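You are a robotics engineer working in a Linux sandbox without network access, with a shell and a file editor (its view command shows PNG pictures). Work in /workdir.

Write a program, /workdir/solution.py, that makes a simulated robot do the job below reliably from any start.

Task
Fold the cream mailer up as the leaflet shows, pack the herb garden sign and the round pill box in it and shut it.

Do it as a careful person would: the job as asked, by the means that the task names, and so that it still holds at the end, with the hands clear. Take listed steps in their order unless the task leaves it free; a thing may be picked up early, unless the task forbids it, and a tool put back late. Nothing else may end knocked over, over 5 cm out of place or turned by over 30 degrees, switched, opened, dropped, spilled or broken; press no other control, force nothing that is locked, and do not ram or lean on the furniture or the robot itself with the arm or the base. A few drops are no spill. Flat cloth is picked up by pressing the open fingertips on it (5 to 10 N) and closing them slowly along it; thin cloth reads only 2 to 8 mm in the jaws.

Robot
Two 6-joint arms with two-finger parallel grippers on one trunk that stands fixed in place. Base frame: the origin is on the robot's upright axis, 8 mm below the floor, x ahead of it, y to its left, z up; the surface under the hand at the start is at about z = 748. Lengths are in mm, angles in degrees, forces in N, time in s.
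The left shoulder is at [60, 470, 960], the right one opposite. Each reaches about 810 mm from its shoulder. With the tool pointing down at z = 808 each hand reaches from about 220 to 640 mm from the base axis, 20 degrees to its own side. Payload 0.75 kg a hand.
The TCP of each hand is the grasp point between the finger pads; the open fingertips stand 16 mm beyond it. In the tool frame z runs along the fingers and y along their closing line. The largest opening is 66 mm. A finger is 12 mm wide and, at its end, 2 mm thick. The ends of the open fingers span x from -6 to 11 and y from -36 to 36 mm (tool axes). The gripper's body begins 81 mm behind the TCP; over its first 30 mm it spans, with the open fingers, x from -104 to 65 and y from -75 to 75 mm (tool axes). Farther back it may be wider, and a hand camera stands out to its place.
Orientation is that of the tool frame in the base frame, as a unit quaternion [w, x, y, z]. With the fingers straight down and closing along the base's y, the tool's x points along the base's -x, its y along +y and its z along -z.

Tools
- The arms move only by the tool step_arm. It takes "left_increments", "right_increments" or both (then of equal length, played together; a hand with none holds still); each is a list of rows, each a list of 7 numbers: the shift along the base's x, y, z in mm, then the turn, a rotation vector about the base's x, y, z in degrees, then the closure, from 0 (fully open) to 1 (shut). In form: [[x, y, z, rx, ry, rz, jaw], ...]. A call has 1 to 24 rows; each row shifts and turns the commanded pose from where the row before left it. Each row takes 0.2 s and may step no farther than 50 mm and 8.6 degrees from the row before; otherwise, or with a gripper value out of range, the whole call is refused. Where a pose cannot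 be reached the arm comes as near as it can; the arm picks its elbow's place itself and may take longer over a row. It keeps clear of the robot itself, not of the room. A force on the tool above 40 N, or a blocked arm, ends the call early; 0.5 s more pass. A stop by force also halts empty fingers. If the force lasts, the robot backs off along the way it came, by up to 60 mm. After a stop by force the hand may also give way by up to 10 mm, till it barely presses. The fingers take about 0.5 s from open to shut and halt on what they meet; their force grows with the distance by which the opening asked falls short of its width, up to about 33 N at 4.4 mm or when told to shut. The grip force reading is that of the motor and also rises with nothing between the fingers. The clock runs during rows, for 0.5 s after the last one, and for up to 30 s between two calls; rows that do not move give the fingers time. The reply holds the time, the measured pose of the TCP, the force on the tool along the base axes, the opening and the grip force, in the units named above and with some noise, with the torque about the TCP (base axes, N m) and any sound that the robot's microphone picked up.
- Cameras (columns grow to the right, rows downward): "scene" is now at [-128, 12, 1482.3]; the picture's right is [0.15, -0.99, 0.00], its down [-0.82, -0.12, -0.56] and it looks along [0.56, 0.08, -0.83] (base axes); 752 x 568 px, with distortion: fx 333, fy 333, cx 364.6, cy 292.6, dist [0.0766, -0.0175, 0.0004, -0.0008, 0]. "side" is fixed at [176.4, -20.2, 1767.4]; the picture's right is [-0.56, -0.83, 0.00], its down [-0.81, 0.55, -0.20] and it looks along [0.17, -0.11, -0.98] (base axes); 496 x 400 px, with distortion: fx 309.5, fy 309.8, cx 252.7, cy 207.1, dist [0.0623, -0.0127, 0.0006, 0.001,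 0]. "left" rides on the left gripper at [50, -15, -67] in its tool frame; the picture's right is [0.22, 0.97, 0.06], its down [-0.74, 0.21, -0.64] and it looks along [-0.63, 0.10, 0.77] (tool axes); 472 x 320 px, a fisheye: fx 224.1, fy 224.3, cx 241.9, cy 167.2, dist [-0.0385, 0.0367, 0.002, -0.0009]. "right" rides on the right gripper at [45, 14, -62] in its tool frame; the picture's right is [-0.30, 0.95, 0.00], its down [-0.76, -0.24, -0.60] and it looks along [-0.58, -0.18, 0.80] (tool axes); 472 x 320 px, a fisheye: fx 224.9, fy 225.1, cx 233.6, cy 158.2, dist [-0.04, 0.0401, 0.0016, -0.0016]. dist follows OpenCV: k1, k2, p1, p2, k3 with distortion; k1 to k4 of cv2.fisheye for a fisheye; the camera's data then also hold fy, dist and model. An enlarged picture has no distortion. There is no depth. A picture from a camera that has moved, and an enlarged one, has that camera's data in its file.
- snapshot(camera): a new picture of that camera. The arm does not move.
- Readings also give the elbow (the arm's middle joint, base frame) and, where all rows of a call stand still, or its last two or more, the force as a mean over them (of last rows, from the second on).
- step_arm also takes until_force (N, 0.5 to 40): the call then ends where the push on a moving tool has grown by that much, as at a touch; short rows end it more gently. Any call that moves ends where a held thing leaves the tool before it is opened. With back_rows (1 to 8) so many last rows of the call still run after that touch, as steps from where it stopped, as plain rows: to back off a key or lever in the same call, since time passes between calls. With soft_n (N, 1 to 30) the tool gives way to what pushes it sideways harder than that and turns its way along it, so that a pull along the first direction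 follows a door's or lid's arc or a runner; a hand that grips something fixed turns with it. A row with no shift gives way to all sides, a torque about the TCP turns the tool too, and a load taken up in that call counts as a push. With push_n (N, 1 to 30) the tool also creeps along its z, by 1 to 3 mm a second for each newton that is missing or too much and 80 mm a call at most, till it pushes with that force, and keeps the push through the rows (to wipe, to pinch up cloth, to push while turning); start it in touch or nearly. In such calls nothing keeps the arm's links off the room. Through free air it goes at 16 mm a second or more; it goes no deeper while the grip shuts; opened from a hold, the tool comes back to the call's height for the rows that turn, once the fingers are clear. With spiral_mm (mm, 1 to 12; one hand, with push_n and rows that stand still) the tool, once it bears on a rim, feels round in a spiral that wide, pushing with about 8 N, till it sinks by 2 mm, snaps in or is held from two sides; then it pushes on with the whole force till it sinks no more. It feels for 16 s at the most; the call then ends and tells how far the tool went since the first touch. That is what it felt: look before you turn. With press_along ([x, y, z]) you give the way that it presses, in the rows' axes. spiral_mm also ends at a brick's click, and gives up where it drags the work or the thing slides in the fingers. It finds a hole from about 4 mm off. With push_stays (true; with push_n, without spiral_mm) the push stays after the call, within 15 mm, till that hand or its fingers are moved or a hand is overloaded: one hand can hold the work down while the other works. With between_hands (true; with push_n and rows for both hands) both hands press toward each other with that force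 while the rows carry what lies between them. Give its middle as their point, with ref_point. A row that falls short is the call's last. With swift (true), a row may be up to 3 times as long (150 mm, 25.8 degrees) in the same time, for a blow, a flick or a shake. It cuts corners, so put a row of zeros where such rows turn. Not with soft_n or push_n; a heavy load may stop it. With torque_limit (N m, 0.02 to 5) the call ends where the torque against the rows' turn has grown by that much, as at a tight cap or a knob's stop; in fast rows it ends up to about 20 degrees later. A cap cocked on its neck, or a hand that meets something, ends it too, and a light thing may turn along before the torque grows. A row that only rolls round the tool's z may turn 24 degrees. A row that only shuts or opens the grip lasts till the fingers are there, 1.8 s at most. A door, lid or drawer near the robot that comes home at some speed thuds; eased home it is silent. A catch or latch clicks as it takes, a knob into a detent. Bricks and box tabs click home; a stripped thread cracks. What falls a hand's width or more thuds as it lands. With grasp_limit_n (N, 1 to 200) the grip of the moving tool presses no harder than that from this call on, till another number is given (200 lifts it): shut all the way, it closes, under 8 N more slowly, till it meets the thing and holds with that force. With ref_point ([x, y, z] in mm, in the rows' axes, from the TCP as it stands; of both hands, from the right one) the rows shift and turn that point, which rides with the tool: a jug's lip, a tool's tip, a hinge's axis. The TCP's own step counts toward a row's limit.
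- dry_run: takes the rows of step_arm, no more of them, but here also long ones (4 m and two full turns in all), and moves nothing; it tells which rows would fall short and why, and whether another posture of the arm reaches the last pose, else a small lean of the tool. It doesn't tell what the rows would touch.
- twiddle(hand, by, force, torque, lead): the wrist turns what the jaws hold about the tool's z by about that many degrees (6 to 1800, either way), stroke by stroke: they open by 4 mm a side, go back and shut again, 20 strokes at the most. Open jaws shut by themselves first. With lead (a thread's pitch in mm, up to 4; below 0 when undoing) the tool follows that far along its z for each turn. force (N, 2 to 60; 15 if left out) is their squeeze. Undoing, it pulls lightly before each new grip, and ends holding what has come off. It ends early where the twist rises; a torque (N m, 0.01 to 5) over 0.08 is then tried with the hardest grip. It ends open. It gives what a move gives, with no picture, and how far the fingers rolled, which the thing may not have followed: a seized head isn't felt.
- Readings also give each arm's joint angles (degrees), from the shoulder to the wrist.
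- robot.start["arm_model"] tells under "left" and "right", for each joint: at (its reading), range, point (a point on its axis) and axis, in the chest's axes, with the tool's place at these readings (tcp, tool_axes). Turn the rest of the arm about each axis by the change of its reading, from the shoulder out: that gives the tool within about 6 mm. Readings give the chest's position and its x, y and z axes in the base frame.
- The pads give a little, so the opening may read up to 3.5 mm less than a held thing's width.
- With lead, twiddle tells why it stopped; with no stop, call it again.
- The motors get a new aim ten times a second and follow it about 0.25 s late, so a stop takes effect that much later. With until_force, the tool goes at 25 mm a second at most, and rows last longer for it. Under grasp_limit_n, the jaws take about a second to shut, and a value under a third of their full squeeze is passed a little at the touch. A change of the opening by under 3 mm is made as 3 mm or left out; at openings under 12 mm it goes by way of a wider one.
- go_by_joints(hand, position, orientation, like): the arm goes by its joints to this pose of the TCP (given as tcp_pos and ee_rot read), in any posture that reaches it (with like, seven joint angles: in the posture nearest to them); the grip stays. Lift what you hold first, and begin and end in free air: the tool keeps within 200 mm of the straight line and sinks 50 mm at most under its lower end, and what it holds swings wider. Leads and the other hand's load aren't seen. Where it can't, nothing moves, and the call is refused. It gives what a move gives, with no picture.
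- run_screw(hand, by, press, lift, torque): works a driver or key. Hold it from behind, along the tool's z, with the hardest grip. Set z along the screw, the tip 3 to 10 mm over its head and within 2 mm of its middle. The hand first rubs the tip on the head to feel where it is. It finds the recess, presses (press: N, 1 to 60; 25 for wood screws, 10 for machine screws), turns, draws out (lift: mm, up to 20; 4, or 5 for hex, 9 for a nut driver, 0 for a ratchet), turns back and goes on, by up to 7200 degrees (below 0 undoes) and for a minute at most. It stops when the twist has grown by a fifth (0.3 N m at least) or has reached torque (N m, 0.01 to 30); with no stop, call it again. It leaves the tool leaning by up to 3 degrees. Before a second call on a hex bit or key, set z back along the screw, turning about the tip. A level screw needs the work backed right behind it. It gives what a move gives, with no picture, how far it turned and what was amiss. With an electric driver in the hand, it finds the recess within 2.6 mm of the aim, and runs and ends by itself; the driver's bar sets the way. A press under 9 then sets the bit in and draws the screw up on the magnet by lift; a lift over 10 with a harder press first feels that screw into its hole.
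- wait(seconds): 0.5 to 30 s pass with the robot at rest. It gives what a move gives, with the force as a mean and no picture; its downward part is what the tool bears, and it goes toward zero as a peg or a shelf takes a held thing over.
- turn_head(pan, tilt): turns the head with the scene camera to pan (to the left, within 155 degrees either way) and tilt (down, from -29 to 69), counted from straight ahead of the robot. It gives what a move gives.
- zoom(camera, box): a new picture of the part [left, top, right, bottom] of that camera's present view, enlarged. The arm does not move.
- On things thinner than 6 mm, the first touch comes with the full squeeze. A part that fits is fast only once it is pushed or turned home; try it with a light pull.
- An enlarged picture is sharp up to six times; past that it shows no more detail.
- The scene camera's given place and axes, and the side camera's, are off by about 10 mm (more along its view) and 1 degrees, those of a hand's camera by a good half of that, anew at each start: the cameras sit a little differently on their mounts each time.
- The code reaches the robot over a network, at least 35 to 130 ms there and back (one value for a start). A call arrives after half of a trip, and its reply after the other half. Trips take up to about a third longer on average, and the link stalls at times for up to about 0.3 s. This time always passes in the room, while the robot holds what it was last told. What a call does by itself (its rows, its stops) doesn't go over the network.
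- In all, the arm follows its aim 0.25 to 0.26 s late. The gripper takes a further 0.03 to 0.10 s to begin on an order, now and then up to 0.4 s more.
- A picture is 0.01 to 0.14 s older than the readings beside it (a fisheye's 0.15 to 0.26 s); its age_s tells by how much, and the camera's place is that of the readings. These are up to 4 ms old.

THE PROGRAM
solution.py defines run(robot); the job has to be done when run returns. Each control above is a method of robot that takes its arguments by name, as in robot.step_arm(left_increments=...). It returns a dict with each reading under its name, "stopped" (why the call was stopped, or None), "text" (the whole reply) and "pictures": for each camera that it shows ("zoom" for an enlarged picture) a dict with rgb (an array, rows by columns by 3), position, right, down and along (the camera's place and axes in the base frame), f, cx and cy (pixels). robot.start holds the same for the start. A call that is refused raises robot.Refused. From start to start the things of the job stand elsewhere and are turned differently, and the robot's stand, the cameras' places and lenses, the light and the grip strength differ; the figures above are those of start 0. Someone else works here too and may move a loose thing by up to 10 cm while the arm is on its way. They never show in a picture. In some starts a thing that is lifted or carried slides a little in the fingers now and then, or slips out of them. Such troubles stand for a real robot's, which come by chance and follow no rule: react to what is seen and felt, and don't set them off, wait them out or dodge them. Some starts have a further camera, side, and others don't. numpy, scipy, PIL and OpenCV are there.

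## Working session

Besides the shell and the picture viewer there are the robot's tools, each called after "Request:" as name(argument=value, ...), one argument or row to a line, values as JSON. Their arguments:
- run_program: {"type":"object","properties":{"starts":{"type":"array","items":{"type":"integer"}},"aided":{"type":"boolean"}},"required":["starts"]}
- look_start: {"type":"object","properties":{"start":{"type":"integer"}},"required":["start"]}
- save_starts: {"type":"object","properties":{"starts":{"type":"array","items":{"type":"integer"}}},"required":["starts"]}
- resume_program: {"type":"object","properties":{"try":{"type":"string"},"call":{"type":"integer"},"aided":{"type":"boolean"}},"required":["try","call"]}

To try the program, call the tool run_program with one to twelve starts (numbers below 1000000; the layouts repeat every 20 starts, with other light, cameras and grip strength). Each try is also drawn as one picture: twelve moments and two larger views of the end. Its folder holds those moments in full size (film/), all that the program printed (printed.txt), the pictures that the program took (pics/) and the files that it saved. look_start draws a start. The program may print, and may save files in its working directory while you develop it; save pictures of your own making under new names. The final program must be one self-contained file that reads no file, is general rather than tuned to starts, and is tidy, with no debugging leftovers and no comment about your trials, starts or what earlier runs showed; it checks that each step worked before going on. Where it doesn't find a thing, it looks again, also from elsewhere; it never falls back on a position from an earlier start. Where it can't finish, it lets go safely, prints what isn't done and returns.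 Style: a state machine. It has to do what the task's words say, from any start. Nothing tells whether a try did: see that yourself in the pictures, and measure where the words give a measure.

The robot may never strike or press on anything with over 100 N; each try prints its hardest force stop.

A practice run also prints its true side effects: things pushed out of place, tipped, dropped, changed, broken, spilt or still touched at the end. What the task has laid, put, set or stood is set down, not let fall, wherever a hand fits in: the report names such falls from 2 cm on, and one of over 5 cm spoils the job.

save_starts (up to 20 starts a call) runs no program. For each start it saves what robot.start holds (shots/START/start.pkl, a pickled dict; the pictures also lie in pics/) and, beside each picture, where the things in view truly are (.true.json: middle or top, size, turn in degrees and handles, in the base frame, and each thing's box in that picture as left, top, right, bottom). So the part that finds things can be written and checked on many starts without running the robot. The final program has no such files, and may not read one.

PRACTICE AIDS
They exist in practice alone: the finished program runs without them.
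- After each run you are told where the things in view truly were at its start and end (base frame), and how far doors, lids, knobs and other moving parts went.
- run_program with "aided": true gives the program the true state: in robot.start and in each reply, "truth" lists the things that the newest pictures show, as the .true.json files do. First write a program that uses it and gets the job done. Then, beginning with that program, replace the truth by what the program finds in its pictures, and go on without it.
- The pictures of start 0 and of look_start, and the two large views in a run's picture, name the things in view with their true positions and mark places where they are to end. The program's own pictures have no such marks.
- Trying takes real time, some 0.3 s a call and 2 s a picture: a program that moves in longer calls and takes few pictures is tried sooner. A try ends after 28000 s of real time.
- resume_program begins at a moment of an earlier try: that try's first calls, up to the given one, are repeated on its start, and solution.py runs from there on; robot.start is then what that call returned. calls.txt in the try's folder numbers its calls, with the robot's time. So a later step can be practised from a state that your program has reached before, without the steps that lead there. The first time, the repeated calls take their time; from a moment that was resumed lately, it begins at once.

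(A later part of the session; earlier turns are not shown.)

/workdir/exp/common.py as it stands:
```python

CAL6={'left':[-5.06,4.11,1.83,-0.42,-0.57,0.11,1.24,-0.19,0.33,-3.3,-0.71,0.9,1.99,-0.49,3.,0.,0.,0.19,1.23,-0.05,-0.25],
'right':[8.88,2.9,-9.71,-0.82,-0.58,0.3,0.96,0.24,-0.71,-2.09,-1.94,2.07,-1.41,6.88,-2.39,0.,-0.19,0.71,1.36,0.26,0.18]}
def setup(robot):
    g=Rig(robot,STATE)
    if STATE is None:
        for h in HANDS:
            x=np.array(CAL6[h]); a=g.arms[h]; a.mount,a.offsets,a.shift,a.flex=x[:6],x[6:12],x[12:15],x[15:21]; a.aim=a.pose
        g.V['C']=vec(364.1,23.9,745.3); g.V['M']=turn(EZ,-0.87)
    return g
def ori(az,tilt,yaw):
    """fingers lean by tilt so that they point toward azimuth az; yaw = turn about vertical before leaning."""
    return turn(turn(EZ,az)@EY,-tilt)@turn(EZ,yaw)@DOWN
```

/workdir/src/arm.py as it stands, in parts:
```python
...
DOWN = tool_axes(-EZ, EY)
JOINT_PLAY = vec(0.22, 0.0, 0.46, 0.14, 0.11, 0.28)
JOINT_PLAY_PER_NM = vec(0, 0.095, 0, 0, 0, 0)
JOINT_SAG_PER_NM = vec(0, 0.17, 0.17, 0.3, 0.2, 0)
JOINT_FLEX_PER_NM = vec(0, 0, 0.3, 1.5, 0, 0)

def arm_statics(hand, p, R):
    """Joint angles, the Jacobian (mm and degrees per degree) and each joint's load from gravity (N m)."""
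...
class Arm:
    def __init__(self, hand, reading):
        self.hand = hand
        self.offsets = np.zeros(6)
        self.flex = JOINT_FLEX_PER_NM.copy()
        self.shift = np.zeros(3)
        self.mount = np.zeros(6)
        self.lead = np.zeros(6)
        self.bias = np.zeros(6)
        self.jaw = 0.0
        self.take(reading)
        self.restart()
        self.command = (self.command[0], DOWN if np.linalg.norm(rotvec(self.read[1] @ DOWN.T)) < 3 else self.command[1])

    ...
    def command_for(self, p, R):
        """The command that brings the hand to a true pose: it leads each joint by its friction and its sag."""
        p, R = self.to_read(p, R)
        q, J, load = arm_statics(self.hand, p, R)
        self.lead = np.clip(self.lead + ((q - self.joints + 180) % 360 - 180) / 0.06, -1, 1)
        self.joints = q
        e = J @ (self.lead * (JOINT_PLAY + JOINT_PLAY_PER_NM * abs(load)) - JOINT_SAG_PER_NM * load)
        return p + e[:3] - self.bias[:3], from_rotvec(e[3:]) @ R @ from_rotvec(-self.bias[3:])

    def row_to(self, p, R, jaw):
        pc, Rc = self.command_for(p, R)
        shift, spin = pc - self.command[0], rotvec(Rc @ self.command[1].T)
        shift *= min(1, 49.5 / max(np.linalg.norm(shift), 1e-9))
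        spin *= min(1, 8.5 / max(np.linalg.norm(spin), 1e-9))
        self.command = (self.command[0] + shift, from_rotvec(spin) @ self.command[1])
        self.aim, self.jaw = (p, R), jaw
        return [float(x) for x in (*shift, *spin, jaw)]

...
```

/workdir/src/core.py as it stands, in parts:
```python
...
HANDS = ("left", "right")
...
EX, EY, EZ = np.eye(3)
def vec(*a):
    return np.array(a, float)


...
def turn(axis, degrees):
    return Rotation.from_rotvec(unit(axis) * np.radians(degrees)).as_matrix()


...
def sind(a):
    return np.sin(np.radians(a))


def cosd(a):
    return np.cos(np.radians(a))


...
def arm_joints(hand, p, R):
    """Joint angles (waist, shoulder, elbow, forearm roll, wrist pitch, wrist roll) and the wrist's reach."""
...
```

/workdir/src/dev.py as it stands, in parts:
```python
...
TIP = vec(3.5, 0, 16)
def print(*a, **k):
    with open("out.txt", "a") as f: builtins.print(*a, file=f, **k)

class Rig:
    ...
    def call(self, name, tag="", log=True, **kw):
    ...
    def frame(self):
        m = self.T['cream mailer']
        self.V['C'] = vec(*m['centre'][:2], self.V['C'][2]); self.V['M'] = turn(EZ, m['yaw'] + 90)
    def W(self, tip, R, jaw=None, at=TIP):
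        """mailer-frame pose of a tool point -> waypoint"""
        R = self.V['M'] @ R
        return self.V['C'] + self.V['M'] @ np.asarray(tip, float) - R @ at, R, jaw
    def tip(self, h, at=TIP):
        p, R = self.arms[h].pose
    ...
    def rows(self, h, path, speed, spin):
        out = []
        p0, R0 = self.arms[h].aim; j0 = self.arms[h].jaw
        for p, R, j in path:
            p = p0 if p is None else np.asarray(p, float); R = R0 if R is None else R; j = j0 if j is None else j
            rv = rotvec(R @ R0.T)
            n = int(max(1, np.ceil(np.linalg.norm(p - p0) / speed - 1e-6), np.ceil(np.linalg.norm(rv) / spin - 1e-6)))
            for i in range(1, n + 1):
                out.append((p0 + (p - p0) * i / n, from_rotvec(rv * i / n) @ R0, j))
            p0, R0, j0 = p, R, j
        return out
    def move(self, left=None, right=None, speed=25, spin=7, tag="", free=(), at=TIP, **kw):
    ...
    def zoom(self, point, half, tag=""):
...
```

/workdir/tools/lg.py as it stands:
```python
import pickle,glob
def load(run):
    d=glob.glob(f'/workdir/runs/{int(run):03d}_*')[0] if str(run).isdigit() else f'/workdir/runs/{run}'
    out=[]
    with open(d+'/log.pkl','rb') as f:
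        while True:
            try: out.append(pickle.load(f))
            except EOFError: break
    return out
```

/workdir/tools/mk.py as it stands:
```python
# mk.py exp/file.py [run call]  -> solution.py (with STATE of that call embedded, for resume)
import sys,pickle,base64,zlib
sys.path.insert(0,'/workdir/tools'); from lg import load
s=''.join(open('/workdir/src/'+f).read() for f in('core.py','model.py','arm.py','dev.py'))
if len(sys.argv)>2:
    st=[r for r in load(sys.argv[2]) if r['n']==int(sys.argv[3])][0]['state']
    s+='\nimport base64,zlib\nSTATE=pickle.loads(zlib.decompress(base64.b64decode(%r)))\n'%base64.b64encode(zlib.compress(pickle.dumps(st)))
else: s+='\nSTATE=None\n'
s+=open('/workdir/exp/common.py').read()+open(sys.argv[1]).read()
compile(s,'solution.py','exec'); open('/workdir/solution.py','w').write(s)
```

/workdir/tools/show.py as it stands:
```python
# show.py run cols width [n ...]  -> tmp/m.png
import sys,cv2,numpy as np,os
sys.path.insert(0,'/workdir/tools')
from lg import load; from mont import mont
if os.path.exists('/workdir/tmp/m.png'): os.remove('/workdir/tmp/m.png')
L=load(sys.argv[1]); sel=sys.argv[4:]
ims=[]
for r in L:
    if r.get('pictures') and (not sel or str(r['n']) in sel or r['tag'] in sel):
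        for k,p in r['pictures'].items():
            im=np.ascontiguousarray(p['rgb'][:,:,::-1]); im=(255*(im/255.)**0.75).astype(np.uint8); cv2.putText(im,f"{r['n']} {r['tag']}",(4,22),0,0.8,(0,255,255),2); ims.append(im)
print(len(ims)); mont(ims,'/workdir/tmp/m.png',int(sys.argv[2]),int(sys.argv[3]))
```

```bash
cd /workdir; cat runs/007*/out.txt; python3 tools/show.py 7 4 450
```

```text
1 go l tip [ -0.7  20.4 148.7] miss [-0.8  0.4 -1.3 -0.2  0.1  0. ] F [-2.5  2.7  0.1] w 0.0
1 go r tip [  -0.3 -207.3  174.4] miss [-0.4 -1.2  0.5  0.2 -0.1 -0.6] F [0.4 0.8 2. ] w 66.0
2 go l tip [-3.1 20.3 21.2] miss [-3.1  0.3  1.2 -0.  -0.1  0.2] F [ 0.5 -0.4  1. ] w 0.0
2 go r tip [   1.3 -206.9   43.9] miss [ 1.2 -0.9 -0.2 -0.  -0.1 -0.2] F [0.7 0.8 1.4] w 66.0
3 go l tip [-5.3 21.8  7.8] miss [-5.   1.8 -4.2  0.8  0.4  0.3] F [-2.3  3.   1.9] w 0.0
3 go r tip [   0.9 -207.1   32.2] miss [ 0.9 -1.2 -1.8  0.1 -0.   0.7] F [-1.8 -0.5  1.3] w 66.0
4 press l tip [-0.5 19.2  5.8] miss [-0.5 -0.8 -0.2  0.1 -0.1  0.1] F [-3.1  3.1  2.7] w 0.0
5 press l tip [ 0.3 17.7  5.8] miss [ 0.2 -2.2  2.8 -0.1 -0.2  0.1] F [-3.7  3.5  5.7] w 0.0
6 press l tip [ 1.7 16.4  5.8] miss [ 1.6 -3.5  5.8 -0.2 -0.5  0.1] F [-4.4  4.6  7.1] w 0.0
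7 press l tip [ 3.7 13.8  5.3] miss [ 3.6 -6.   8.3 -0.3 -0.7  0.1] F [-4.9  4.5 10.4] w 0.0
8 press l tip [ 5.5 12.2  5.4] miss [ 5.2 -7.5 11.4 -0.7 -1.1  0.1] F [-6.3  6.1 14.5] w 0.0
9 press l tip [ 6.8 10.4  5.4] miss [ 6.4 -9.3 15.4 -0.9 -1.6  0.2] F [-5.2  6.7 16.8] w 0.0
10 press r tip [   2.  -230.     3.1] miss [ 1.9 -0.1 -0.8 -0.1 -0.2 -0.1] F [-1.2 -1.3  1.9] w 66.0
11 press r tip [   2.2 -229.7    2.2] miss [ 2.1  0.2  0.2 -0.1 -0.2  0. ] F [-0.5 -1.3  2.7] w 66.0
12 press r tip [   2.5 -229.5    1.2] miss [ 2.2  0.4  1.2 -0.1 -0.3 -0.4] F [-2.  -3.5  6.2] w 65.8
13 press r tip [   2.6 -229.5    0.9] miss [ 2.4  0.2  3.  -0.4 -0.2 -0.2] F [-4.7 -6.9 10.6] w 65.5
14 press r tip [   2.5 -229.9    0.7] miss [ 2.4 -0.3  4.8 -0.6 -0.1 -0.1] F [-6.8 -9.8 16.4] w 65.0
   == 15 touch M [371.0, 16.0, 747.0] -90.0 0  
17 push r tip [   3.3 -229.     0.5] miss [ 3.8 -9.4  4.6 -0.4 -0.5  1.3] F [-13.5 -19.2  24.3] w 65.0
   == 18 push M [371.0, 16.0, 747.0] -90.0 0  
19 push r tip [   5.5 -226.7    0.6] miss [  5.9 -11.2   4.7  -0.4  -0.8   1.4] F [-11.4 -17.7  21.8] w 65.0
   == 20 push M [371.0, 16.0, 747.0] -90.0 0  
21 push r tip [   7.7 -223.5    0.6] miss [  8.1 -11.    4.6  -0.3  -1.1   1.4] F [ -9.9 -17.8  21.7] w 65.2
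   == 22 push M [371.0, 16.0, 747.0] -90.0 0  
23 push r tip [  11.6 -220.3    0.9] miss [ 11.7 -10.8   5.   -0.3  -1.6   1.1] F [ -5.2 -14.5  15.5] w 65.5
   == 24 push M [372.0, 17.0, 747.0] -90.0 0  
25 push r tip [  12.  -220.     0.9] miss [ 12.1 -14.4   4.9  -0.2  -1.7   1.4] F [ -8.4 -18.8  20.7] w 65.4
   == 26 push M [372.0, 17.0, 747.0] -90.0 0  
27 push r tip [  14.6 -215.3    0.8] miss [ 14.8 -15.8   4.9  -0.1  -2.1   1.7] F [ -7.3 -20.   20.6] w 65.5
   == 28 push M [374.0, 22.0, 747.0] -90.0 0  
29 lift r tip [  14.1 -214.9    1. ] miss [ 14.  -15.   -2.1   0.5  -2.2   1.3] F [ 4.5 -8.8  0.3] w 66.0
   == 30 lift M [374.0, 22.0, 747.0] -90.0 0  
31 lift r tip [  11.4 -214.2    4. ] miss [ 11.4 -14.   -4.1   0.9  -1.8   1.2] F [ 4.2 -8.3 -2.6] w 66.0
   == 32 lift M [374.0, 23.0, 747.0] -91.0 0  Rinner=0 Router=1 Rtop=1
33 lift r tip [   9.3 -213.3   10.4] miss [  9.4 -13.   -4.8   0.9  -1.5   1.1] F [ 3.2 -7.  -2.4] w 66.0
   == 34 lift M [374.0, 23.0, 747.0] -91.0 0  Rinner=1 Rtop=1
35 lift r tip [  -3.9 -197.2   21.7] miss [-3.9  3.1 -3.4  0.3  0.3 -0.2] F [ 1.   0.9 -2.2] w 66.0
   == 36 lift M [374.0, 23.0, 747.0] -91.0 0  Rinner=1 Rtop=1
38 away r tip [  -2.1 -246.9   24.6] miss [-2.1  3.2 -0.4  0.   0.2 -0.1] F [ 1.3  1.9 -1.8] w 66.0
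   == 39 away M [374.0, 23.0, 747.0] -91.0 0  Rinner=1 Rtop=1
14
```

View /workdir/tmp/m.png

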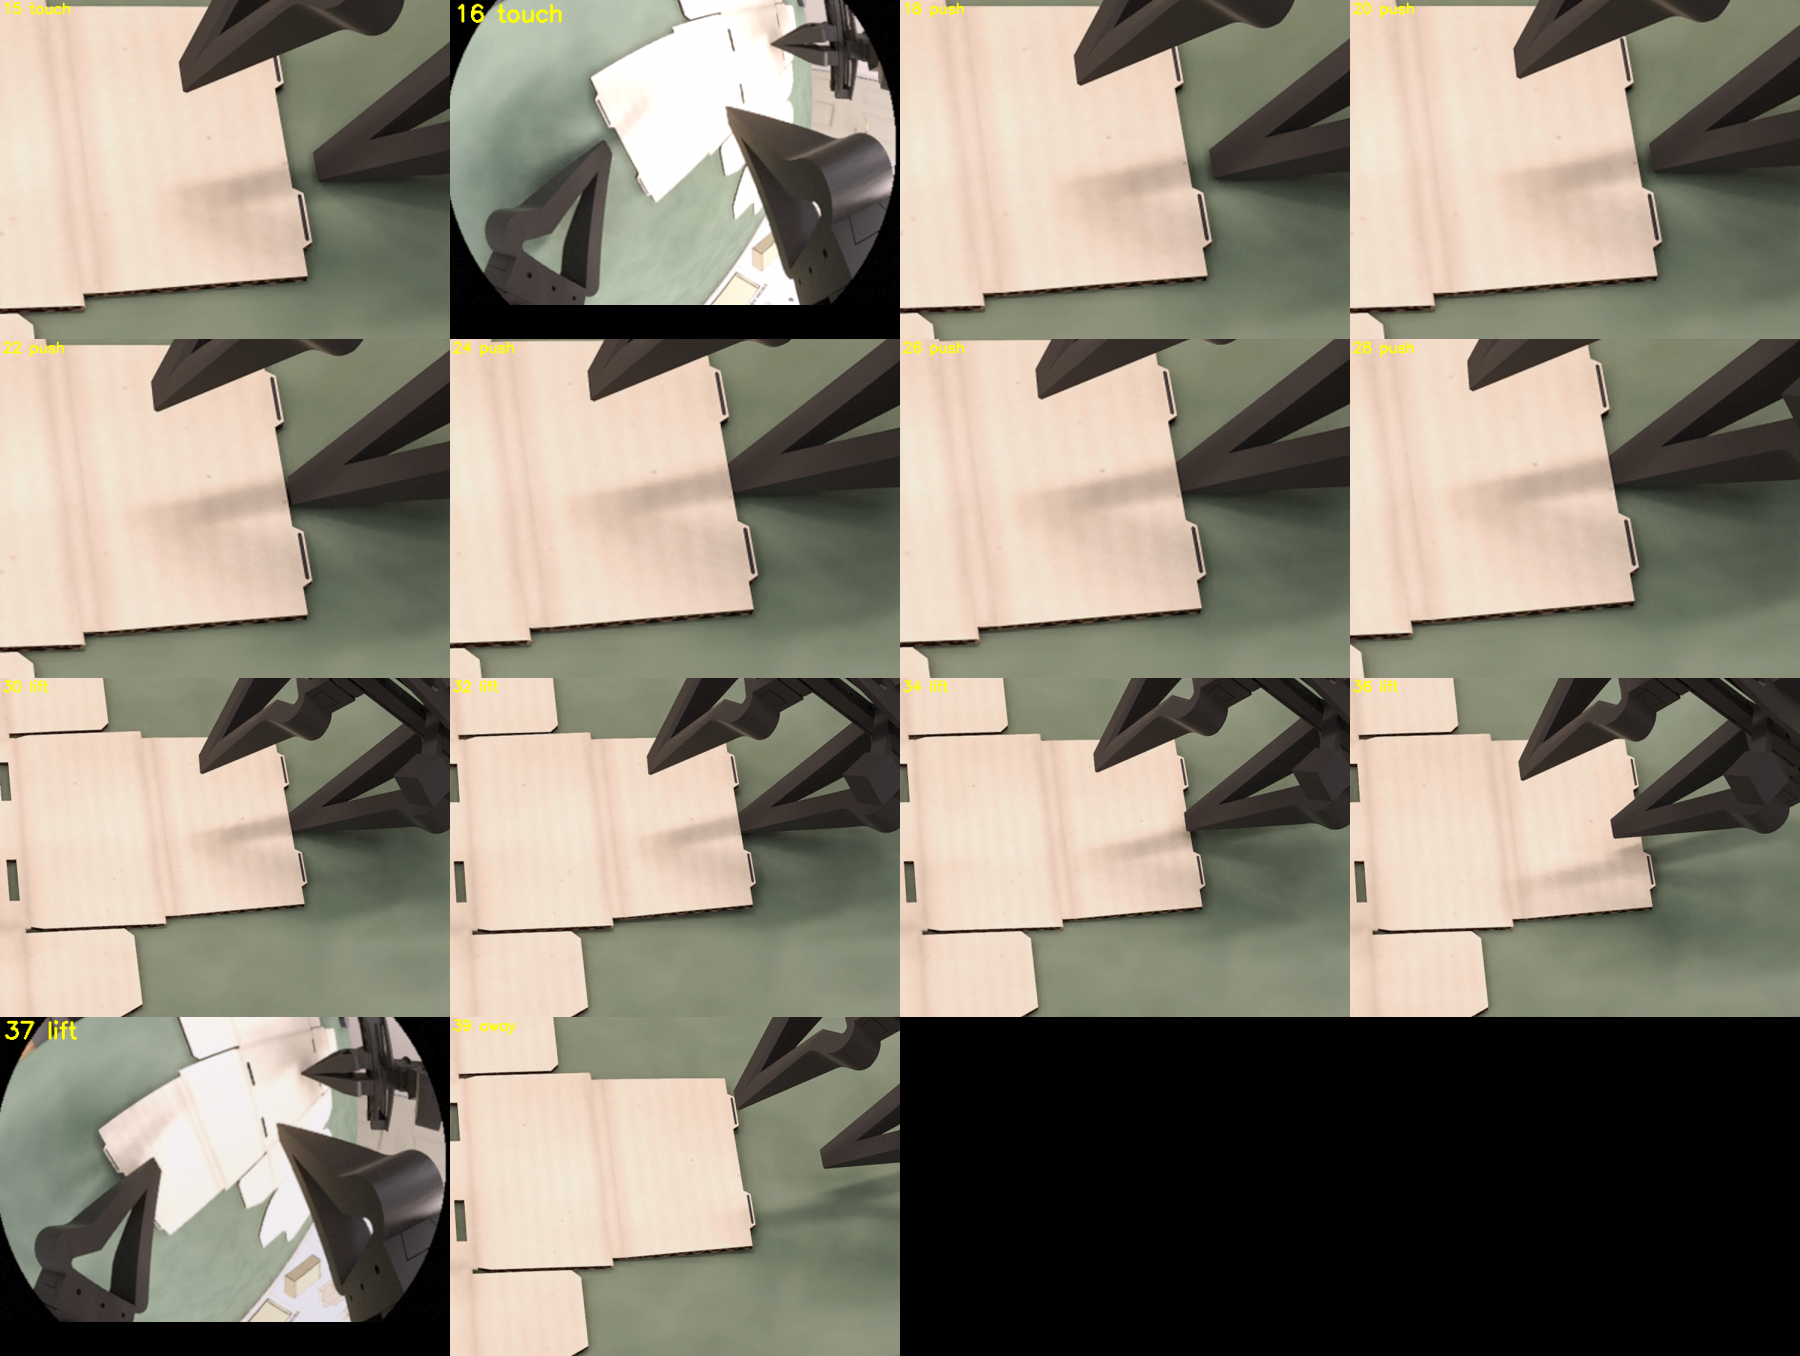

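```bash
cd /workdir; cat > tools/pre.py <<'E'
import sys; sys.path[:0]=['/workdir/tools']
for _f in('core','model','arm'): exec(open(f'/workdir/src/{_f}.py').read())
from lg import load; from mont import mont
import pickle
np.set_printoptions(precision=2,suppress=True,linewidth=200)
E
cat > tmp/g.py <<'E'
exec(open('/workdir/tools/pre.py').read())
for r in load(7):
    if r['call']!='step_arm': continue
    for h in HANDS:
        if h+'_increments' not in r['args'] or r['n']<4: continue
        s=r['state'][h]; q,J,ld=arm_statics(h,*s['read']); qc,_=arm_joints(h,*s['command'])
        t=np.degrees(J[:3].T@s['force'])/1000+J[3:].T@r[h+'_wrist_torque']
        print(r['n'],h[0],'dq',q-qc-JOINT_SAG_PER_NM*ld,'tau',t)
E
python3 tmp/g.py
```

```text
4 l dq [-0.25 -0.85  0.65 -0.24 -0.29  0.27] tau [-0.42 -0.51  0.96  0.03  0.78  0.02]
5 l dq [-0.31 -1.08  0.53 -0.06 -0.13 -0.08] tau [-0.54 -1.89  0.43 -0.11  0.85 -0.03]
6 l dq [-0.25 -1.28  0.39 -0.09  0.13 -0.1 ] tau [-0.47 -2.37  0.54 -0.11  1.02 -0.06]
7 l dq [-0.23 -1.22 -0.13 -0.03  0.53 -0.26] tau [-0.72 -4.02 -0.27 -0.29  1.01 -0.08]
8 l dq [-0.24 -1.53  0.08 -0.02  0.26 -0.36] tau [-0.85 -5.76 -0.61 -0.4   1.27 -0.09]
9 l dq [-0.19 -1.89  0.08 -0.34  0.32 -0.07] tau [-0.22 -7.01 -1.34 -0.28  1.08 -0.06]
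10 r dq [-0.28 -0.18  0.22 -0.09 -0.01 -0.31] tau [-0.09 -0.42  0.33 -0.11  0.15  0.02]
11 r dq [-0.25 -0.35  0.2  -0.22 -0.03  0.04] tau [-0.31 -0.92 -0.16  0.05  0.17 -0.  ]
12 r dq [-0.21 -0.54  0.22 -0.28 -0.07 -0.19] tau [-0.56 -1.67  0.3  -0.1   0.43  0.1 ]
13 r dq [-0.42 -0.71  0.24 -0.4   0.36  0.  ] tau [-0.91 -2.64  1.09 -0.34  0.79  0.15]
14 r dq [-0.57 -0.98  0.3  -0.72  0.6   0.44] tau [-1.29 -4.18  1.41 -0.45  1.19  0.24]
17 r dq [-2.35 -1.32  1.09 -1.11  0.84  0.28] tau [-2.53 -5.51  3.91 -1.2   1.58  0.31]
19 r dq [-2.68 -1.33  1.07 -1.04  0.8   0.14] tau [-2.63 -5.22  3.14 -1.    1.26  0.19]
21 r dq [-2.68 -1.25  0.79 -1.02  0.56  0.27] tau [-3.05 -5.41  2.64 -0.86  1.04  0.2 ]
23 r dq [-2.72 -1.19  0.38 -0.92  0.22  0.05] tau [-3.11 -4.06  1.48 -0.67  0.36  0.04]
25 r dq [-3.21 -1.37  0.76 -1.05  0.26 -0.01] tau [-3.62 -5.19  2.47 -0.98  0.68  0.11]
27 r dq [-3.47 -1.33  0.66 -0.94  0.11 -0.  ] tau [-4.34 -5.34  2.22 -0.9   0.39  0.09]
29 r dq [-3.04  0.73 -0.31  0.32 -0.76 -1.46] tau [-4.   -0.25 -0.3  -0.22 -1.7  -0.23]
31 r dq [-2.69  0.92 -0.3  -0.12 -1.02 -1.02] tau [-3.8   1.06  0.45 -0.38 -1.94 -0.13]
33 r dq [-2.46  0.94 -0.14 -0.08 -1.   -1.12] tau [-3.15  1.09  0.62 -0.43 -1.74 -0.09]
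35 r dq [ 0.24  0.96 -0.21  0.52 -0.64 -0.94] tau [-0.03  0.71 -0.02 -0.01 -0.3  -0.01]
38 r dq [ 0.49  0.64 -0.42  0.25 -0.41  0.04] tau [ 0.13  0.42 -0.36  0.23 -0.26  0.09]
```

```bash
cd /workdir; python3 - <<'E'
s=open('src/arm.py').read()
s=s.replace("JOINT_FLEX_PER_NM = ","JOINT_STIFFNESS = vec(1.25, 4.8, 3.9, 0.9, 1.7, 0.4)\nJOINT_FLEX_PER_NM = ",1)
s=s.replace("        self.jaw = 0.0\n","        self.jaw = 0.0\n        self.push = np.zeros(3)\n")
s=s.replace("""        e = J @ (self.lead * (JOINT_PLAY + JOINT_PLAY_PER_NM * abs(load)) - JOINT_SAG_PER_NM * load)
""","""        torque = np.degrees(J[:3].T @ self.push) / 1000
        e = J @ (self.lead * (JOINT_PLAY + JOINT_PLAY_PER_NM * abs(load)) - JOINT_SAG_PER_NM * load
                 + torque / JOINT_STIFFNESS)
""")
s=s.replace("""    def row_to(self, p, R, jaw):
""","""    def row_to(self, p, R, jaw, push):
        self.push = push
""")
open('src/arm.py','w').write(s)
s=open('src/dev.py').read()
s=s.replace("def W(self, tip, R, jaw=None, at=TIP):","def W(self, tip, R, jaw=None, at=TIP, F=(0,0,0)):").replace("- R @ at, R, jaw\n","- R @ at, R, jaw, self.V['M'] @ np.asarray(F, float)\n")
s=s.replace("j0 = self.arms[h].jaw\n        for p, R, j in path:","j0 = self.arms[h].jaw; f0 = self.arms[h].push\n        for p, R, j, f in path:").replace("@ R0, j))","@ R0, j, f0 + (f - f0) * i / n))").replace("p0, R0, j0 = p, R, j","p0, R0, j0, f0 = p, R, j, f").replace("n = int(max(1, ","n = int(max(1, np.ceil(np.linalg.norm(f - f0) / 3), ")
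open('src/dev.py','w').write(s)
E
cat > exp/e5.py <<'E'

def run(robot):
    g=setup(robot); W=g.W
    RL=ori(-90,20,-90); lo=TIP+vec(0,-33,0)
    RR=ori(90,15,0)
    g.move(left=[W([0,20,150],RL,1)],right=[W([0,-225,150],RR,0,lo)],tag='go')
    g.move(left=[W([0,20,20],RL,1)],right=[W([0,-225,20],RR,0,lo)],free=True,tag='go',speed=15)
    g.move(left=[W([0,20,5],RL,1),W([0,20,5],RL,1,F=(0,0,-16))],tag='press',speed=4)
    for t,F in ((15,4),(15,7),(30,6)):
        RR=ori(90,t,0)
        g.zoom([0,-150,10],100,'before'); g.frame()
        g.move(right=[W([0,-225,20],RR,0,lo),W([0,-222,1],RR,0,lo)],tag='down',speed=5,at=lo)
        g.move(right=[W([0,-214,1],RR,0,lo),W([0,-214,1],RR,0,lo,F=(0,F,0))],tag='push',speed=3,at=lo)
        g.zoom([0,-200,10],50,'push')
        g.move(right=[W([0,-211,22],RR,0,lo,F=(0,F*0.7,1))],tag='lift',speed=8,at=lo)
        g.zoom([0,-170,10],80,'lift')
        g.move(right=[W([0,-240,22],RR,0,lo)],tag='away',speed=10,at=lo)
    g.zoom([0,-170,10],80,'away')
E
python3 tools/mk.py exp/e5.py
```

```text
(no output)
```

Request:
run_program(
  starts=[6],
  aided=true,
)

```text
start 6: the program ran to its end; ended at 28 s after 25 calls; force stops 0; side effects: om is still touched; picture: runs/008_start6/film.png
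truly, at the start (base frame, mm): cream mailer middle [364.0, 24.0, 747.0], turned -91.0 degrees; herb garden sign middle [541.0, -395.0, 753.0], turned -17.0 degrees; cream mailer inside top [368.0, 24.0, 748.0], turned -91.0 degrees; round pill box middle [308.0, 338.0, 753.0], turned 50.0 degrees; cream mailer left wall top middle [366.0, 177.0, 747.0], turned to 0.0 degrees (shut 90.0, open 0.0); cream mailer left outer wall middle [366.0, 143.0, 747.0], turned to -0.0 degrees (shut 90.0, open 0.0); cream mailer left inner wall middle [367.0, 210.0, 747.0], turned to 0.0 degrees (shut 90.0, open 0.0); cream mailer left back ear middle [449.0, 131.0, 747.0], turned to 0.0 degrees (shut 90.0, open 0.0); cream mailer left front ear middle [283.0, 134.0, 747.0], turned to -0.0 degrees (shut 90.0, open 0.0); cream mailer left lid wing middle [533.0, 121.0, 747.0], turned to 0.0 degrees (shut 90.0, open 0.0); cream mailer back wall middle [449.0, 23.0, 747.0], turned to -0.0 degrees (shut 90.0, open 0.0); cream mailer front wall middle [280.0, 25.0, 747.0], turned to 0.0 degrees (shut 90.0, open 0.0); cream mailer lid middle [532.0, 21.0, 747.0], turned to -0.0 degrees (shut 90.0, open 0.0); cream mailer right front ear middle [279.0, -84.0, 747.0], turned to -0.0 degrees (shut 90.0, open 0.0); cream mailer right outer wall middle [362.0, -95.0, 747.0], turned to -0.0 degrees (shut 90.0, open 0.0); cream mailer right wall top middle [362.0, -129.0, 747.0], turned to 0.0 degrees (shut 90.0, open 0.0)
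truly, at the end (base frame, mm): cream mailer middle [365.0, 24.0, 747.0], turned -91.0 degrees; herb garden sign middle [541.0, -395.0, 753.0], turned -17.0 degrees; cream mailer inside top [369.0, 24.0, 748.0], turned -91.0 degrees; round pill box middle [308.0, 338.0, 753.0], turned 50.0 degrees; cream mailer right inner wall middle [362.0, -162.0, 747.0], turned to 0.5 degrees (shut 90.0, open 0.0); cream mailer right wall top middle [362.0, -129.0, 747.0], turned to 0.4 degrees (shut 90.0, open 0.0); cream mailer front wall middle [280.0, 25.0, 747.0], turned to 0.0 degrees (shut 90.0, open 0.0); cream mailer back wall middle [449.0, 22.0, 747.0], turned to 0.0 degrees (shut 90.0, open 0.0); cream mailer left outer wall middle [366.0, 143.0, 747.0], turned to 0.0 degrees (shut 90.0, open 0.0); cream mailer right outer wall middle [363.0, -95.0, 747.0], turned to -0.0 degrees (shut 90.0, open 0.0); cream mailer left front ear middle [283.0, 134.0, 747.0], turned to 0.0 degrees (shut 90.0, open 0.0); cream mailer left back ear middle [449.0, 131.0, 747.0], turned to 0.0 degrees (shut 90.0, open 0.0); cream mailer left wall top middle [367.0, 177.0, 747.0], turned to -0.0 degrees (shut 90.0, open 0.0); cream mailer right back ear middle [446.0, -86.0, 747.0], turned to 0.0 degrees (shut 90.0, open 0.0); cream mailer right front ear middle [280.0, -84.0, 747.0], turned to 0.0 degrees (shut 90.0, open 0.0); cream mailer left inner wall middle [368.0, 210.0, 747.0], turned to -0.0 degrees (shut 90.0, open 0.0)
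truly, parts that move: cream mailer left wall top turns from 90 (shut) to 0 (open) degrees: 0 at the start, 0 to 0 on the way, -0 at the end; cream mailer left outer wall turns from 90 (shut) to 0 (open) degrees: -0 at the start, -0 to -0 on the way, 0 at the end; cream mailer left inner wall turns from 90 (shut) to 0 (open) degrees: 0 at the start, 0 to 0 on the way, -0 at the end; cream mailer left back ear turns from 90 (shut) to 0 (open) degrees: 0 at the start, 0 to 0 on the way, 0 at the end; cream mailer left front ear turns from 90 (shut) to 0 (open) degrees: -0 at the start, -0 to -0 on the way, 0 at the end; cream mailer left lid wing turns from 90 (shut) to 0 (open) degrees: 0 at the start, 0 to 0 on the way, 0 at the end; cream mailer back wall turns from 90 (shut) to 0 (open) degrees: -0 at the start, -0 to -0 on the way, 0 at the end; cream mailer front wall turns from 90 (shut) to 0 (open) degrees: 0 at the start, 0 to 0 on the way, 0 at the end
```

```bash
cd /workdir; cat runs/008*/out.txt; python3 tools/show.py 8 3 400 push lift
```

```text
1 go l tip [ -0.7  20.4 148.7] miss [-0.8  0.4 -1.3 -0.2  0.1  0. ] F [-2.5  2.7  0.1] w 0.0
1 go r tip [  -1.1 -194.7  156.8] miss [-1.2 -1.5 -1.7  0.2 -0.1 -0.3] F [-0.7  0.   1.1] w 66.0
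2 go l tip [-3.  20.  18.7] miss [-3.  -0.  -1.3  0.2  0.1  0.7] F [ 0.4 -0.4  0.9] w 0.0
2 go r tip [   0.9 -194.7   29. ] miss [ 0.7 -1.5  0.5  0.  -0.3 -0.2] F [0.5 1.2 1.3] w 66.0
3 press l tip [-2.3 19.   5.4] miss [-2.3 -1.   0.4  0.2 -0.1  0.1] F [-2.1  2.4 23.4] w 0.0
   == 4 before M [364.0, 24.0, 747.0] -91.0 0  
5 down r tip [   0.5 -221.4    0.7] miss [ 0.3  0.6 -0.3 -0.2  0.1 -0.3] F [-4.6 -4.1  4.3] w 66.0
6 push r tip [   1.5 -213.4    0.7] miss [ 1.6  0.7 -0.5  0.4  0.3 -0.1] F [-1.5 -7.2  5.1] w 66.0
   == 7 push M [365.0, 24.0, 747.0] -91.0 0  
8 lift r tip [   0.3 -211.9   19. ] miss [ 0.3 -0.9 -3.1  0.1  0.3 -0.2] F [-0.2 -3.8 -2. ] w 66.0
   == 9 lift M [365.0, 24.0, 747.0] -91.0 0  Rinner=4 Router=5 Rtop=4
10 away r tip [  -0.  -238.5   19.4] miss [-0.1  1.5 -2.6  0.   0.2 -0.3] F [ 3.4  3.1 -1.9] w 66.0
   == 11 before M [365.0, 24.0, 747.0] -91.0 0  Rinner=1 Rtop=0
12 down r tip [   0.3 -220.9    0.7] miss [ 0.4  1.1 -0.4  0.2  0.2  0. ] F [-3.2 -3.1  5.5] w 66.0
13 push r tip [   0.7 -213.2    0.8] miss [ 0.9  0.8 -0.3  0.1  0.1  0.3] F [-2.5 -9.7  6.8] w 66.0
   == 14 push M [365.0, 23.0, 747.0] -91.0 0  Rinner=1 Rtop=0
15 lift r tip [  -0.5 -211.2   19. ] miss [-0.4 -0.  -3.2  0.3  0.4 -0.1] F [-1.2 -6.8 -0.8] w 66.0
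   == 16 lift M [365.0, 23.0, 747.0] -91.0 0  Rinner=7 Router=3 Rtop=7
17 away r tip [   0.8 -238.5   19.2] miss [ 0.8  1.5 -2.8 -0.1  0.3 -0.3] F [ 2.6  0.7 -2.3] w 66.0
   == 18 before M [365.0, 23.0, 747.0] -91.0 0  Rinner=1
19 down r tip [   0.2 -221.8    1.1] miss [0.2 0.2 0.1 0.  0.2 0. ] F [-3.4 -3.1  6. ] w 66.0
20 push r tip [   1.2 -212.5    1. ] miss [ 1.1  1.6 -0.   0.1 -0.1 -0.2] F [-3.8 -8.4  4.9] w 66.0
   == 21 push M [365.0, 24.0, 747.0] -91.0 0  
22 lift r tip [   0.2 -210.8   18.4] miss [ 0.2  0.3 -3.6  0.1  0.5 -0.3] F [-1.7 -5.7 -2.5] w 66.0
   == 23 lift M [365.0, 24.0, 747.0] -91.0 0  Rinner=5 Router=4 Rtop=5
24 away r tip [   0.3 -238.6   19.1] miss [ 0.3  1.4 -2.9 -0.   0.2 -0.3] F [ 2.   1.8 -1.8] w 66.0
   == 25 away M [365.0, 24.0, 747.0] -91.0 0  Rinner=0
6
```

View /workdir/tmp/m.png

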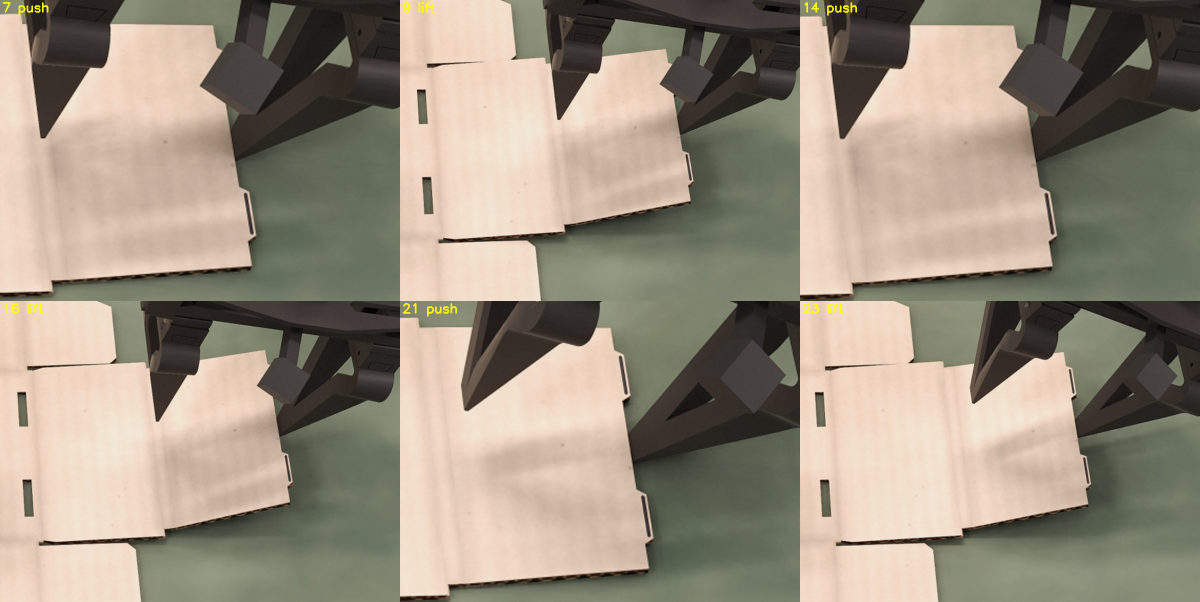

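```bash
cd /workdir
cat > exp/e6.py <<'E'

def run(robot):
    g=setup(robot); W=g.W
    RL=ori(-90,35,-90); lo=TIP+vec(0,33,0)
    RR=turn(EY,-20)@turn(EX,15)@turn(EZ,90)@DOWN
    g.move(left=[W([25,70,150],RL,1)],right=[W([-125,-45,150],RR,0,lo)],tag='go')
    g.move(left=[W([25,70,20],RL,1)],right=[W([-125,-45,20],RR,0,lo)],free=True,tag='go',speed=15)
    g.move(left=[W([25,70,5],RL,1),W([25,70,5],RL,1,F=(0,0,-16))],tag='press',speed=4)
    g.move(right=[W([-123,-45,2],RR,0,lo)],tag='down',speed=5,at=lo)
    g.move(right=[W([-115,-45,2],RR,0,lo),W([-115,-45,2],RR,0,lo,F=(4,0,0))],tag='push',speed=3,at=lo)
    arc=lambda a,r=61:vec(-54-r*cosd(a),-45,2+r*sind(a))
    g.move(right=[W(arc(a),RR,0,lo,F=(3.5*cosd(a)+sind(a),0,cosd(a)-3*sind(a))) for a in (8,16,24,32)],tag='lift',speed=10,at=lo)
    g.zoom([-60,0,20],80,'lift')
    g.move(right=[W(arc(32)+[-25,0,0],RR,0,lo)],tag='away',speed=6,at=lo)
    g.zoom([-60,0,20],80,'away')
    g.move(right=[W([-125,-45,2],RR,0,lo),W([-115,-45,2],RR,0,lo),W([-115,-45,2],RR,0,lo,F=(4,0,0))],tag='push',speed=4,at=lo)
    g.move(right=[W(arc(a),RR,0,lo,F=(3.5*cosd(a)+sind(a),0,cosd(a)-3*sind(a))) for a in (8,16,24,32)],tag='lift',speed=10,at=lo)
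    for x,z in ((-90,34),(-75,34),(-55,34),(-35,34),(-15,25)):
        g.move(right=[W([x,-45,z],RR,0,lo)],tag='fold',speed=6,at=lo)
        g.zoom([-60,0,20],80,'fold')
        g.move(right=[W([-115,-45,z],RR,0,lo)],tag='away',speed=10,at=lo)
        g.zoom([-60,0,20],80,'away')
    g.call('wait',seconds=20)
    g.zoom([-60,0,20],80,'later')
E
python3 tools/mk.py exp/e6.py
```

```text
(no output)
```

Request:
run_program(
  starts=[6],
  aided=true,
)

```text
start 6: the program ran to its end; ended at 59 s after 33 calls; force stops 0; side effects: om is still touched; picture: runs/009_start6/film.png
truly, at the start (base frame, mm): cream mailer middle [364.0, 24.0, 747.0], turned -91.0 degrees; herb garden sign middle [541.0, -395.0, 753.0], turned -17.0 degrees; cream mailer inside top [368.0, 24.0, 748.0], turned -91.0 degrees; round pill box middle [308.0, 338.0, 753.0], turned 50.0 degrees; cream mailer left wall top middle [366.0, 177.0, 747.0], turned to 0.0 degrees (shut 90.0, open 0.0); cream mailer left outer wall middle [366.0, 143.0, 747.0], turned to -0.0 degrees (shut 90.0, open 0.0); cream mailer left inner wall middle [367.0, 210.0, 747.0], turned to 0.0 degrees (shut 90.0, open 0.0); cream mailer left back ear middle [449.0, 131.0, 747.0], turned to 0.0 degrees (shut 90.0, open 0.0); cream mailer left front ear middle [283.0, 134.0, 747.0], turned to -0.0 degrees (shut 90.0, open 0.0); cream mailer left lid wing middle [533.0, 121.0, 747.0], turned to 0.0 degrees (shut 90.0, open 0.0); cream mailer back wall middle [449.0, 23.0, 747.0], turned to -0.0 degrees (shut 90.0, open 0.0); cream mailer front wall middle [280.0, 25.0, 747.0], turned to 0.0 degrees (shut 90.0, open 0.0); cream mailer lid middle [532.0, 21.0, 747.0], turned to -0.0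 degrees (shut 90.0, open 0.0); cream mailer right front ear middle [279.0, -84.0, 747.0], turned to -0.0 degrees (shut 90.0, open 0.0); cream mailer right outer wall middle [362.0, -95.0, 747.0], turned to -0.0 degrees (shut 90.0, open 0.0); cream mailer right wall top middle [362.0, -129.0, 747.0], turned to 0.0 degrees (shut 90.0, open 0.0)
truly, at the end (base frame, mm): cream mailer middle [366.0, 21.0, 747.0], turned -91.0 degrees; herb garden sign middle [541.0, -395.0, 753.0], turned -17.0 degrees; cream mailer inside top [370.0, 21.0, 748.0], turned -91.0 degrees; round pill box middle [308.0, 338.0, 753.0], turned 50.0 degrees; cream mailer left outer wall middle [368.0, 140.0, 747.0], turned to 0.0 degrees (shut 90.0, open 0.0); cream mailer front wall middle [282.0, 23.0, 747.0], turned to 0.0 degrees (shut 90.0, open 0.0); cream mailer left back ear middle [451.0, 129.0, 747.0], turned to 0.0 degrees (shut 90.0, open 0.0); cream mailer right front ear middle [281.0, -86.0, 747.0], turned to 0.0 degrees (shut 90.0, open 0.0); cream mailer left wall top middle [369.0, 174.0, 747.0], turned to -0.0 degrees (shut 90.0, open 0.0); cream mailer back wall middle [451.0, 20.0, 747.0], turned to 0.0 degrees (shut 90.0, open 0.0); cream mailer left inner wall middle [369.0, 207.0, 747.0], turned to -0.0 degrees (shut 90.0, open 0.0); cream mailer left front ear middle [285.0, 131.0, 747.0], turned to 0.0 degrees (shut 90.0, open 0.0); cream mailer right outer wall middle [364.0, -98.0, 747.0], turned to -0.0 degrees (shut 90.0, open 0.0); cream mailer left lid wing middle [536.0, 118.0, 747.0], turned to 0.0 degrees (shut 90.0, open 0.0); cream mailer right wall top middle [364.0, -132.0, 747.0], turned to -0.0 degrees (shut 90.0, open 0.0); cream mailer lid middle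 [534.0, 18.0, 747.0], turned to -0.0 degrees (shut 90.0, open 0.0)
truly, parts that move: cream mailer left wall top turns from 90 (shut) to 0 (open) degrees: 0 at the start, 0 to 0 on the way, -0 at the end; cream mailer left outer wall turns from 90 (shut) to 0 (open) degrees: -0 at the start, -0 to -0 on the way, 0 at the end; cream mailer left inner wall turns from 90 (shut) to 0 (open) degrees: 0 at the start, 0 to 0 on the way, -0 at the end; cream mailer left back ear turns from 90 (shut) to 0 (open) degrees: 0 at the start, 0 to 0 on the way, 0 at the end; cream mailer left front ear turns from 90 (shut) to 0 (open) degrees: -0 at the start, -0 to -0 on the way, 0 at the end; cream mailer left lid wing turns from 90 (shut) to 0 (open) degrees: 0 at the start, 0 to 0 on the way, 0 at the end; cream mailer back wall turns from 90 (shut) to 0 (open) degrees: -0 at the start, -0 to -0 on the way, 0 at the end; cream mailer front wall turns from 90 (shut) to 0 (open) degrees: 0 at the start, 0 to 0 on the way, 0 at the end
```

```bash
cd /workdir; tail -n +5 runs/009*/out.txt; python3 tools/show.py 9 4 360 lift fold later
```

```text
2 go r tip [-94.2 -45.6  34.3] miss [-0.3 -0.7  3.   0.3 -0.2 -0.4] F [0.4 1.3 1.3] w 66.0
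3 press l tip [28.5 66.6  6.2] miss [ 3.5 -3.3  1.1  0.1 -0.6  0.4] F [-4.1  3.1 21.9] w 0.0
   !! 4 down None ["right hand out of reach, approached as far as the arm can: row 1 (row 1: the arm would meet the robot's body; short by 8.0 mm and 0.0 degrees)"]
4 down r tip [-125.5  -46.5   21.5] miss [-2.6 -1.4 19.6  0.2  0.  -0.2] F [-1.1 -1.1  1. ] w 66.0
   !! 5 push None ["right hand out of reach, approached as far as the arm can: row 1 (row 1: the arm would meet the robot's body; short by 5.0 mm and 0.0 degrees)"]
5 push r tip [-125.5  -46.5   21.5] miss [-10.6  -1.3  19.6   0.2   0.   -0.2] F [-0.5 -0.1  1.6] w 66.0
6 lift r tip [-109.9  -49.9   26. ] miss [-4.  -4.2 -8.6 -0.6  1.1 -0.4] F [-0.7 -0.1 -2.3] w 66.0
   == 7 lift M [366.0, 21.0, 747.0] -91.0 0  
8 away r tip [-139.1  -46.2   26.5] miss [-8.2 -0.4 -8.  -0.7  0.6 -0.8] F [ 3.2  4.  -2.2] w 65.5
   == 9 away M [366.0, 21.0, 747.0] -91.0 0  
   !! 10 push None ["right hand out of reach, approached as far as the arm can: row 1 (row 1: the arm would meet the robot's body; short by 4.0 mm and 0.0 degrees)"]
10 push r tip [-139.2  -45.7   26.5] miss [-24.    0.4  24.4  -0.6   0.3  -0.9] F [3.1 1.  2.9] w 65.4
   !! 11 lift None ["right hand out of reach, approached as far as the arm can: row 1 (row 1: the arm would meet the robot's body; short by 9.0 mm and 0.0 degrees)"]
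11 lift r tip [-138.5  -45.1   24.9] miss [-32.5   1.1  -9.6  -0.7   0.1  -0.9] F [ 1.8 -0.1  3.9] w 65.4
   !! 12 fold None ["right hand out of reach, approached as far as the arm can: row 1 (row 1: the arm would meet the robot's body; short by 5.0 mm and 0.0 degrees)"]
12 fold r tip [-137.9  -45.5   23.7] miss [-47.6   0.8 -10.5  -0.9   0.3  -0.8] F [ 0.4 -1.   3.4] w 65.5
   == 13 fold M [366.0, 21.0, 747.0] -91.0 0  
14 away r tip [-117.   -47.2   29.1] miss [-1.9 -1.6 -5.  -0.5  0.3 -0.8] F [-0.7 -2.2 -0.9] w 66.0
   == 15 away M [366.0, 21.0, 747.0] -91.0 0  
16 fold r tip [-78.5 -49.   27.1] miss [-3.5 -3.5 -7.  -0.3  0.8 -0.4] F [-1.1 -3.5 -0.6] w 66.0
   == 17 fold M [366.0, 21.0, 747.0] -91.0 0  
18 away r tip [-117.8  -47.5   26.9] miss [-2.7 -2.  -7.2 -0.4  0.5 -0.5] F [ 2.3  3.7 -0.4] w 66.0
   == 19 away M [366.0, 21.0, 747.0] -91.0 0  
20 fold r tip [-58.5 -48.7  27.1] miss [-3.4 -3.  -7.1 -0.4  0.8 -0.5] F [-2.5 -3.6  0.8] w 66.0
   == 21 fold M [366.0, 21.0, 747.0] -91.0 0  
22 away r tip [-117.5  -47.5   25.8] miss [-2.4 -2.  -8.4 -0.5  0.5 -0.5] F [ 0.9  2.7 -2. ] w 66.0
   == 23 away M [366.0, 21.0, 747.0] -91.0 0  
24 fold r tip [-39.1 -47.6  26.7] miss [-4.1 -2.  -7.3 -0.2  0.7 -0.5] F [-2.4 -4.1  0.9] w 66.0
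   == 25 fold M [366.0, 21.0, 747.0] -91.0 0  
26 away r tip [-117.4  -46.8   25.5] miss [-2.3 -1.1 -8.5 -0.3  0.6 -0.7] F [ 2.2  3.7 -1.9] w 66.0
   == 27 away M [366.0, 21.0, 747.0] -91.0 0  
28 fold r tip [-18.1 -48.9  17.8] miss [-2.9 -3.4 -7.4 -0.6  0.6 -0.3] F [-3.  -3.3  0.9] w 66.0
   == 29 fold M [366.0, 21.0, 747.0] -91.0 0  
30 away r tip [-118.1  -46.9   16.9] miss [-3.  -1.2 -8.1 -0.3  0.6 -0.7] F [ 2.1  2.9 -1.8] w 66.0
   == 31 away M [366.0, 21.0, 747.0] -91.0 0  
   == 33 later M [366.0, 21.0, 747.0] -91.0 0  
7
```

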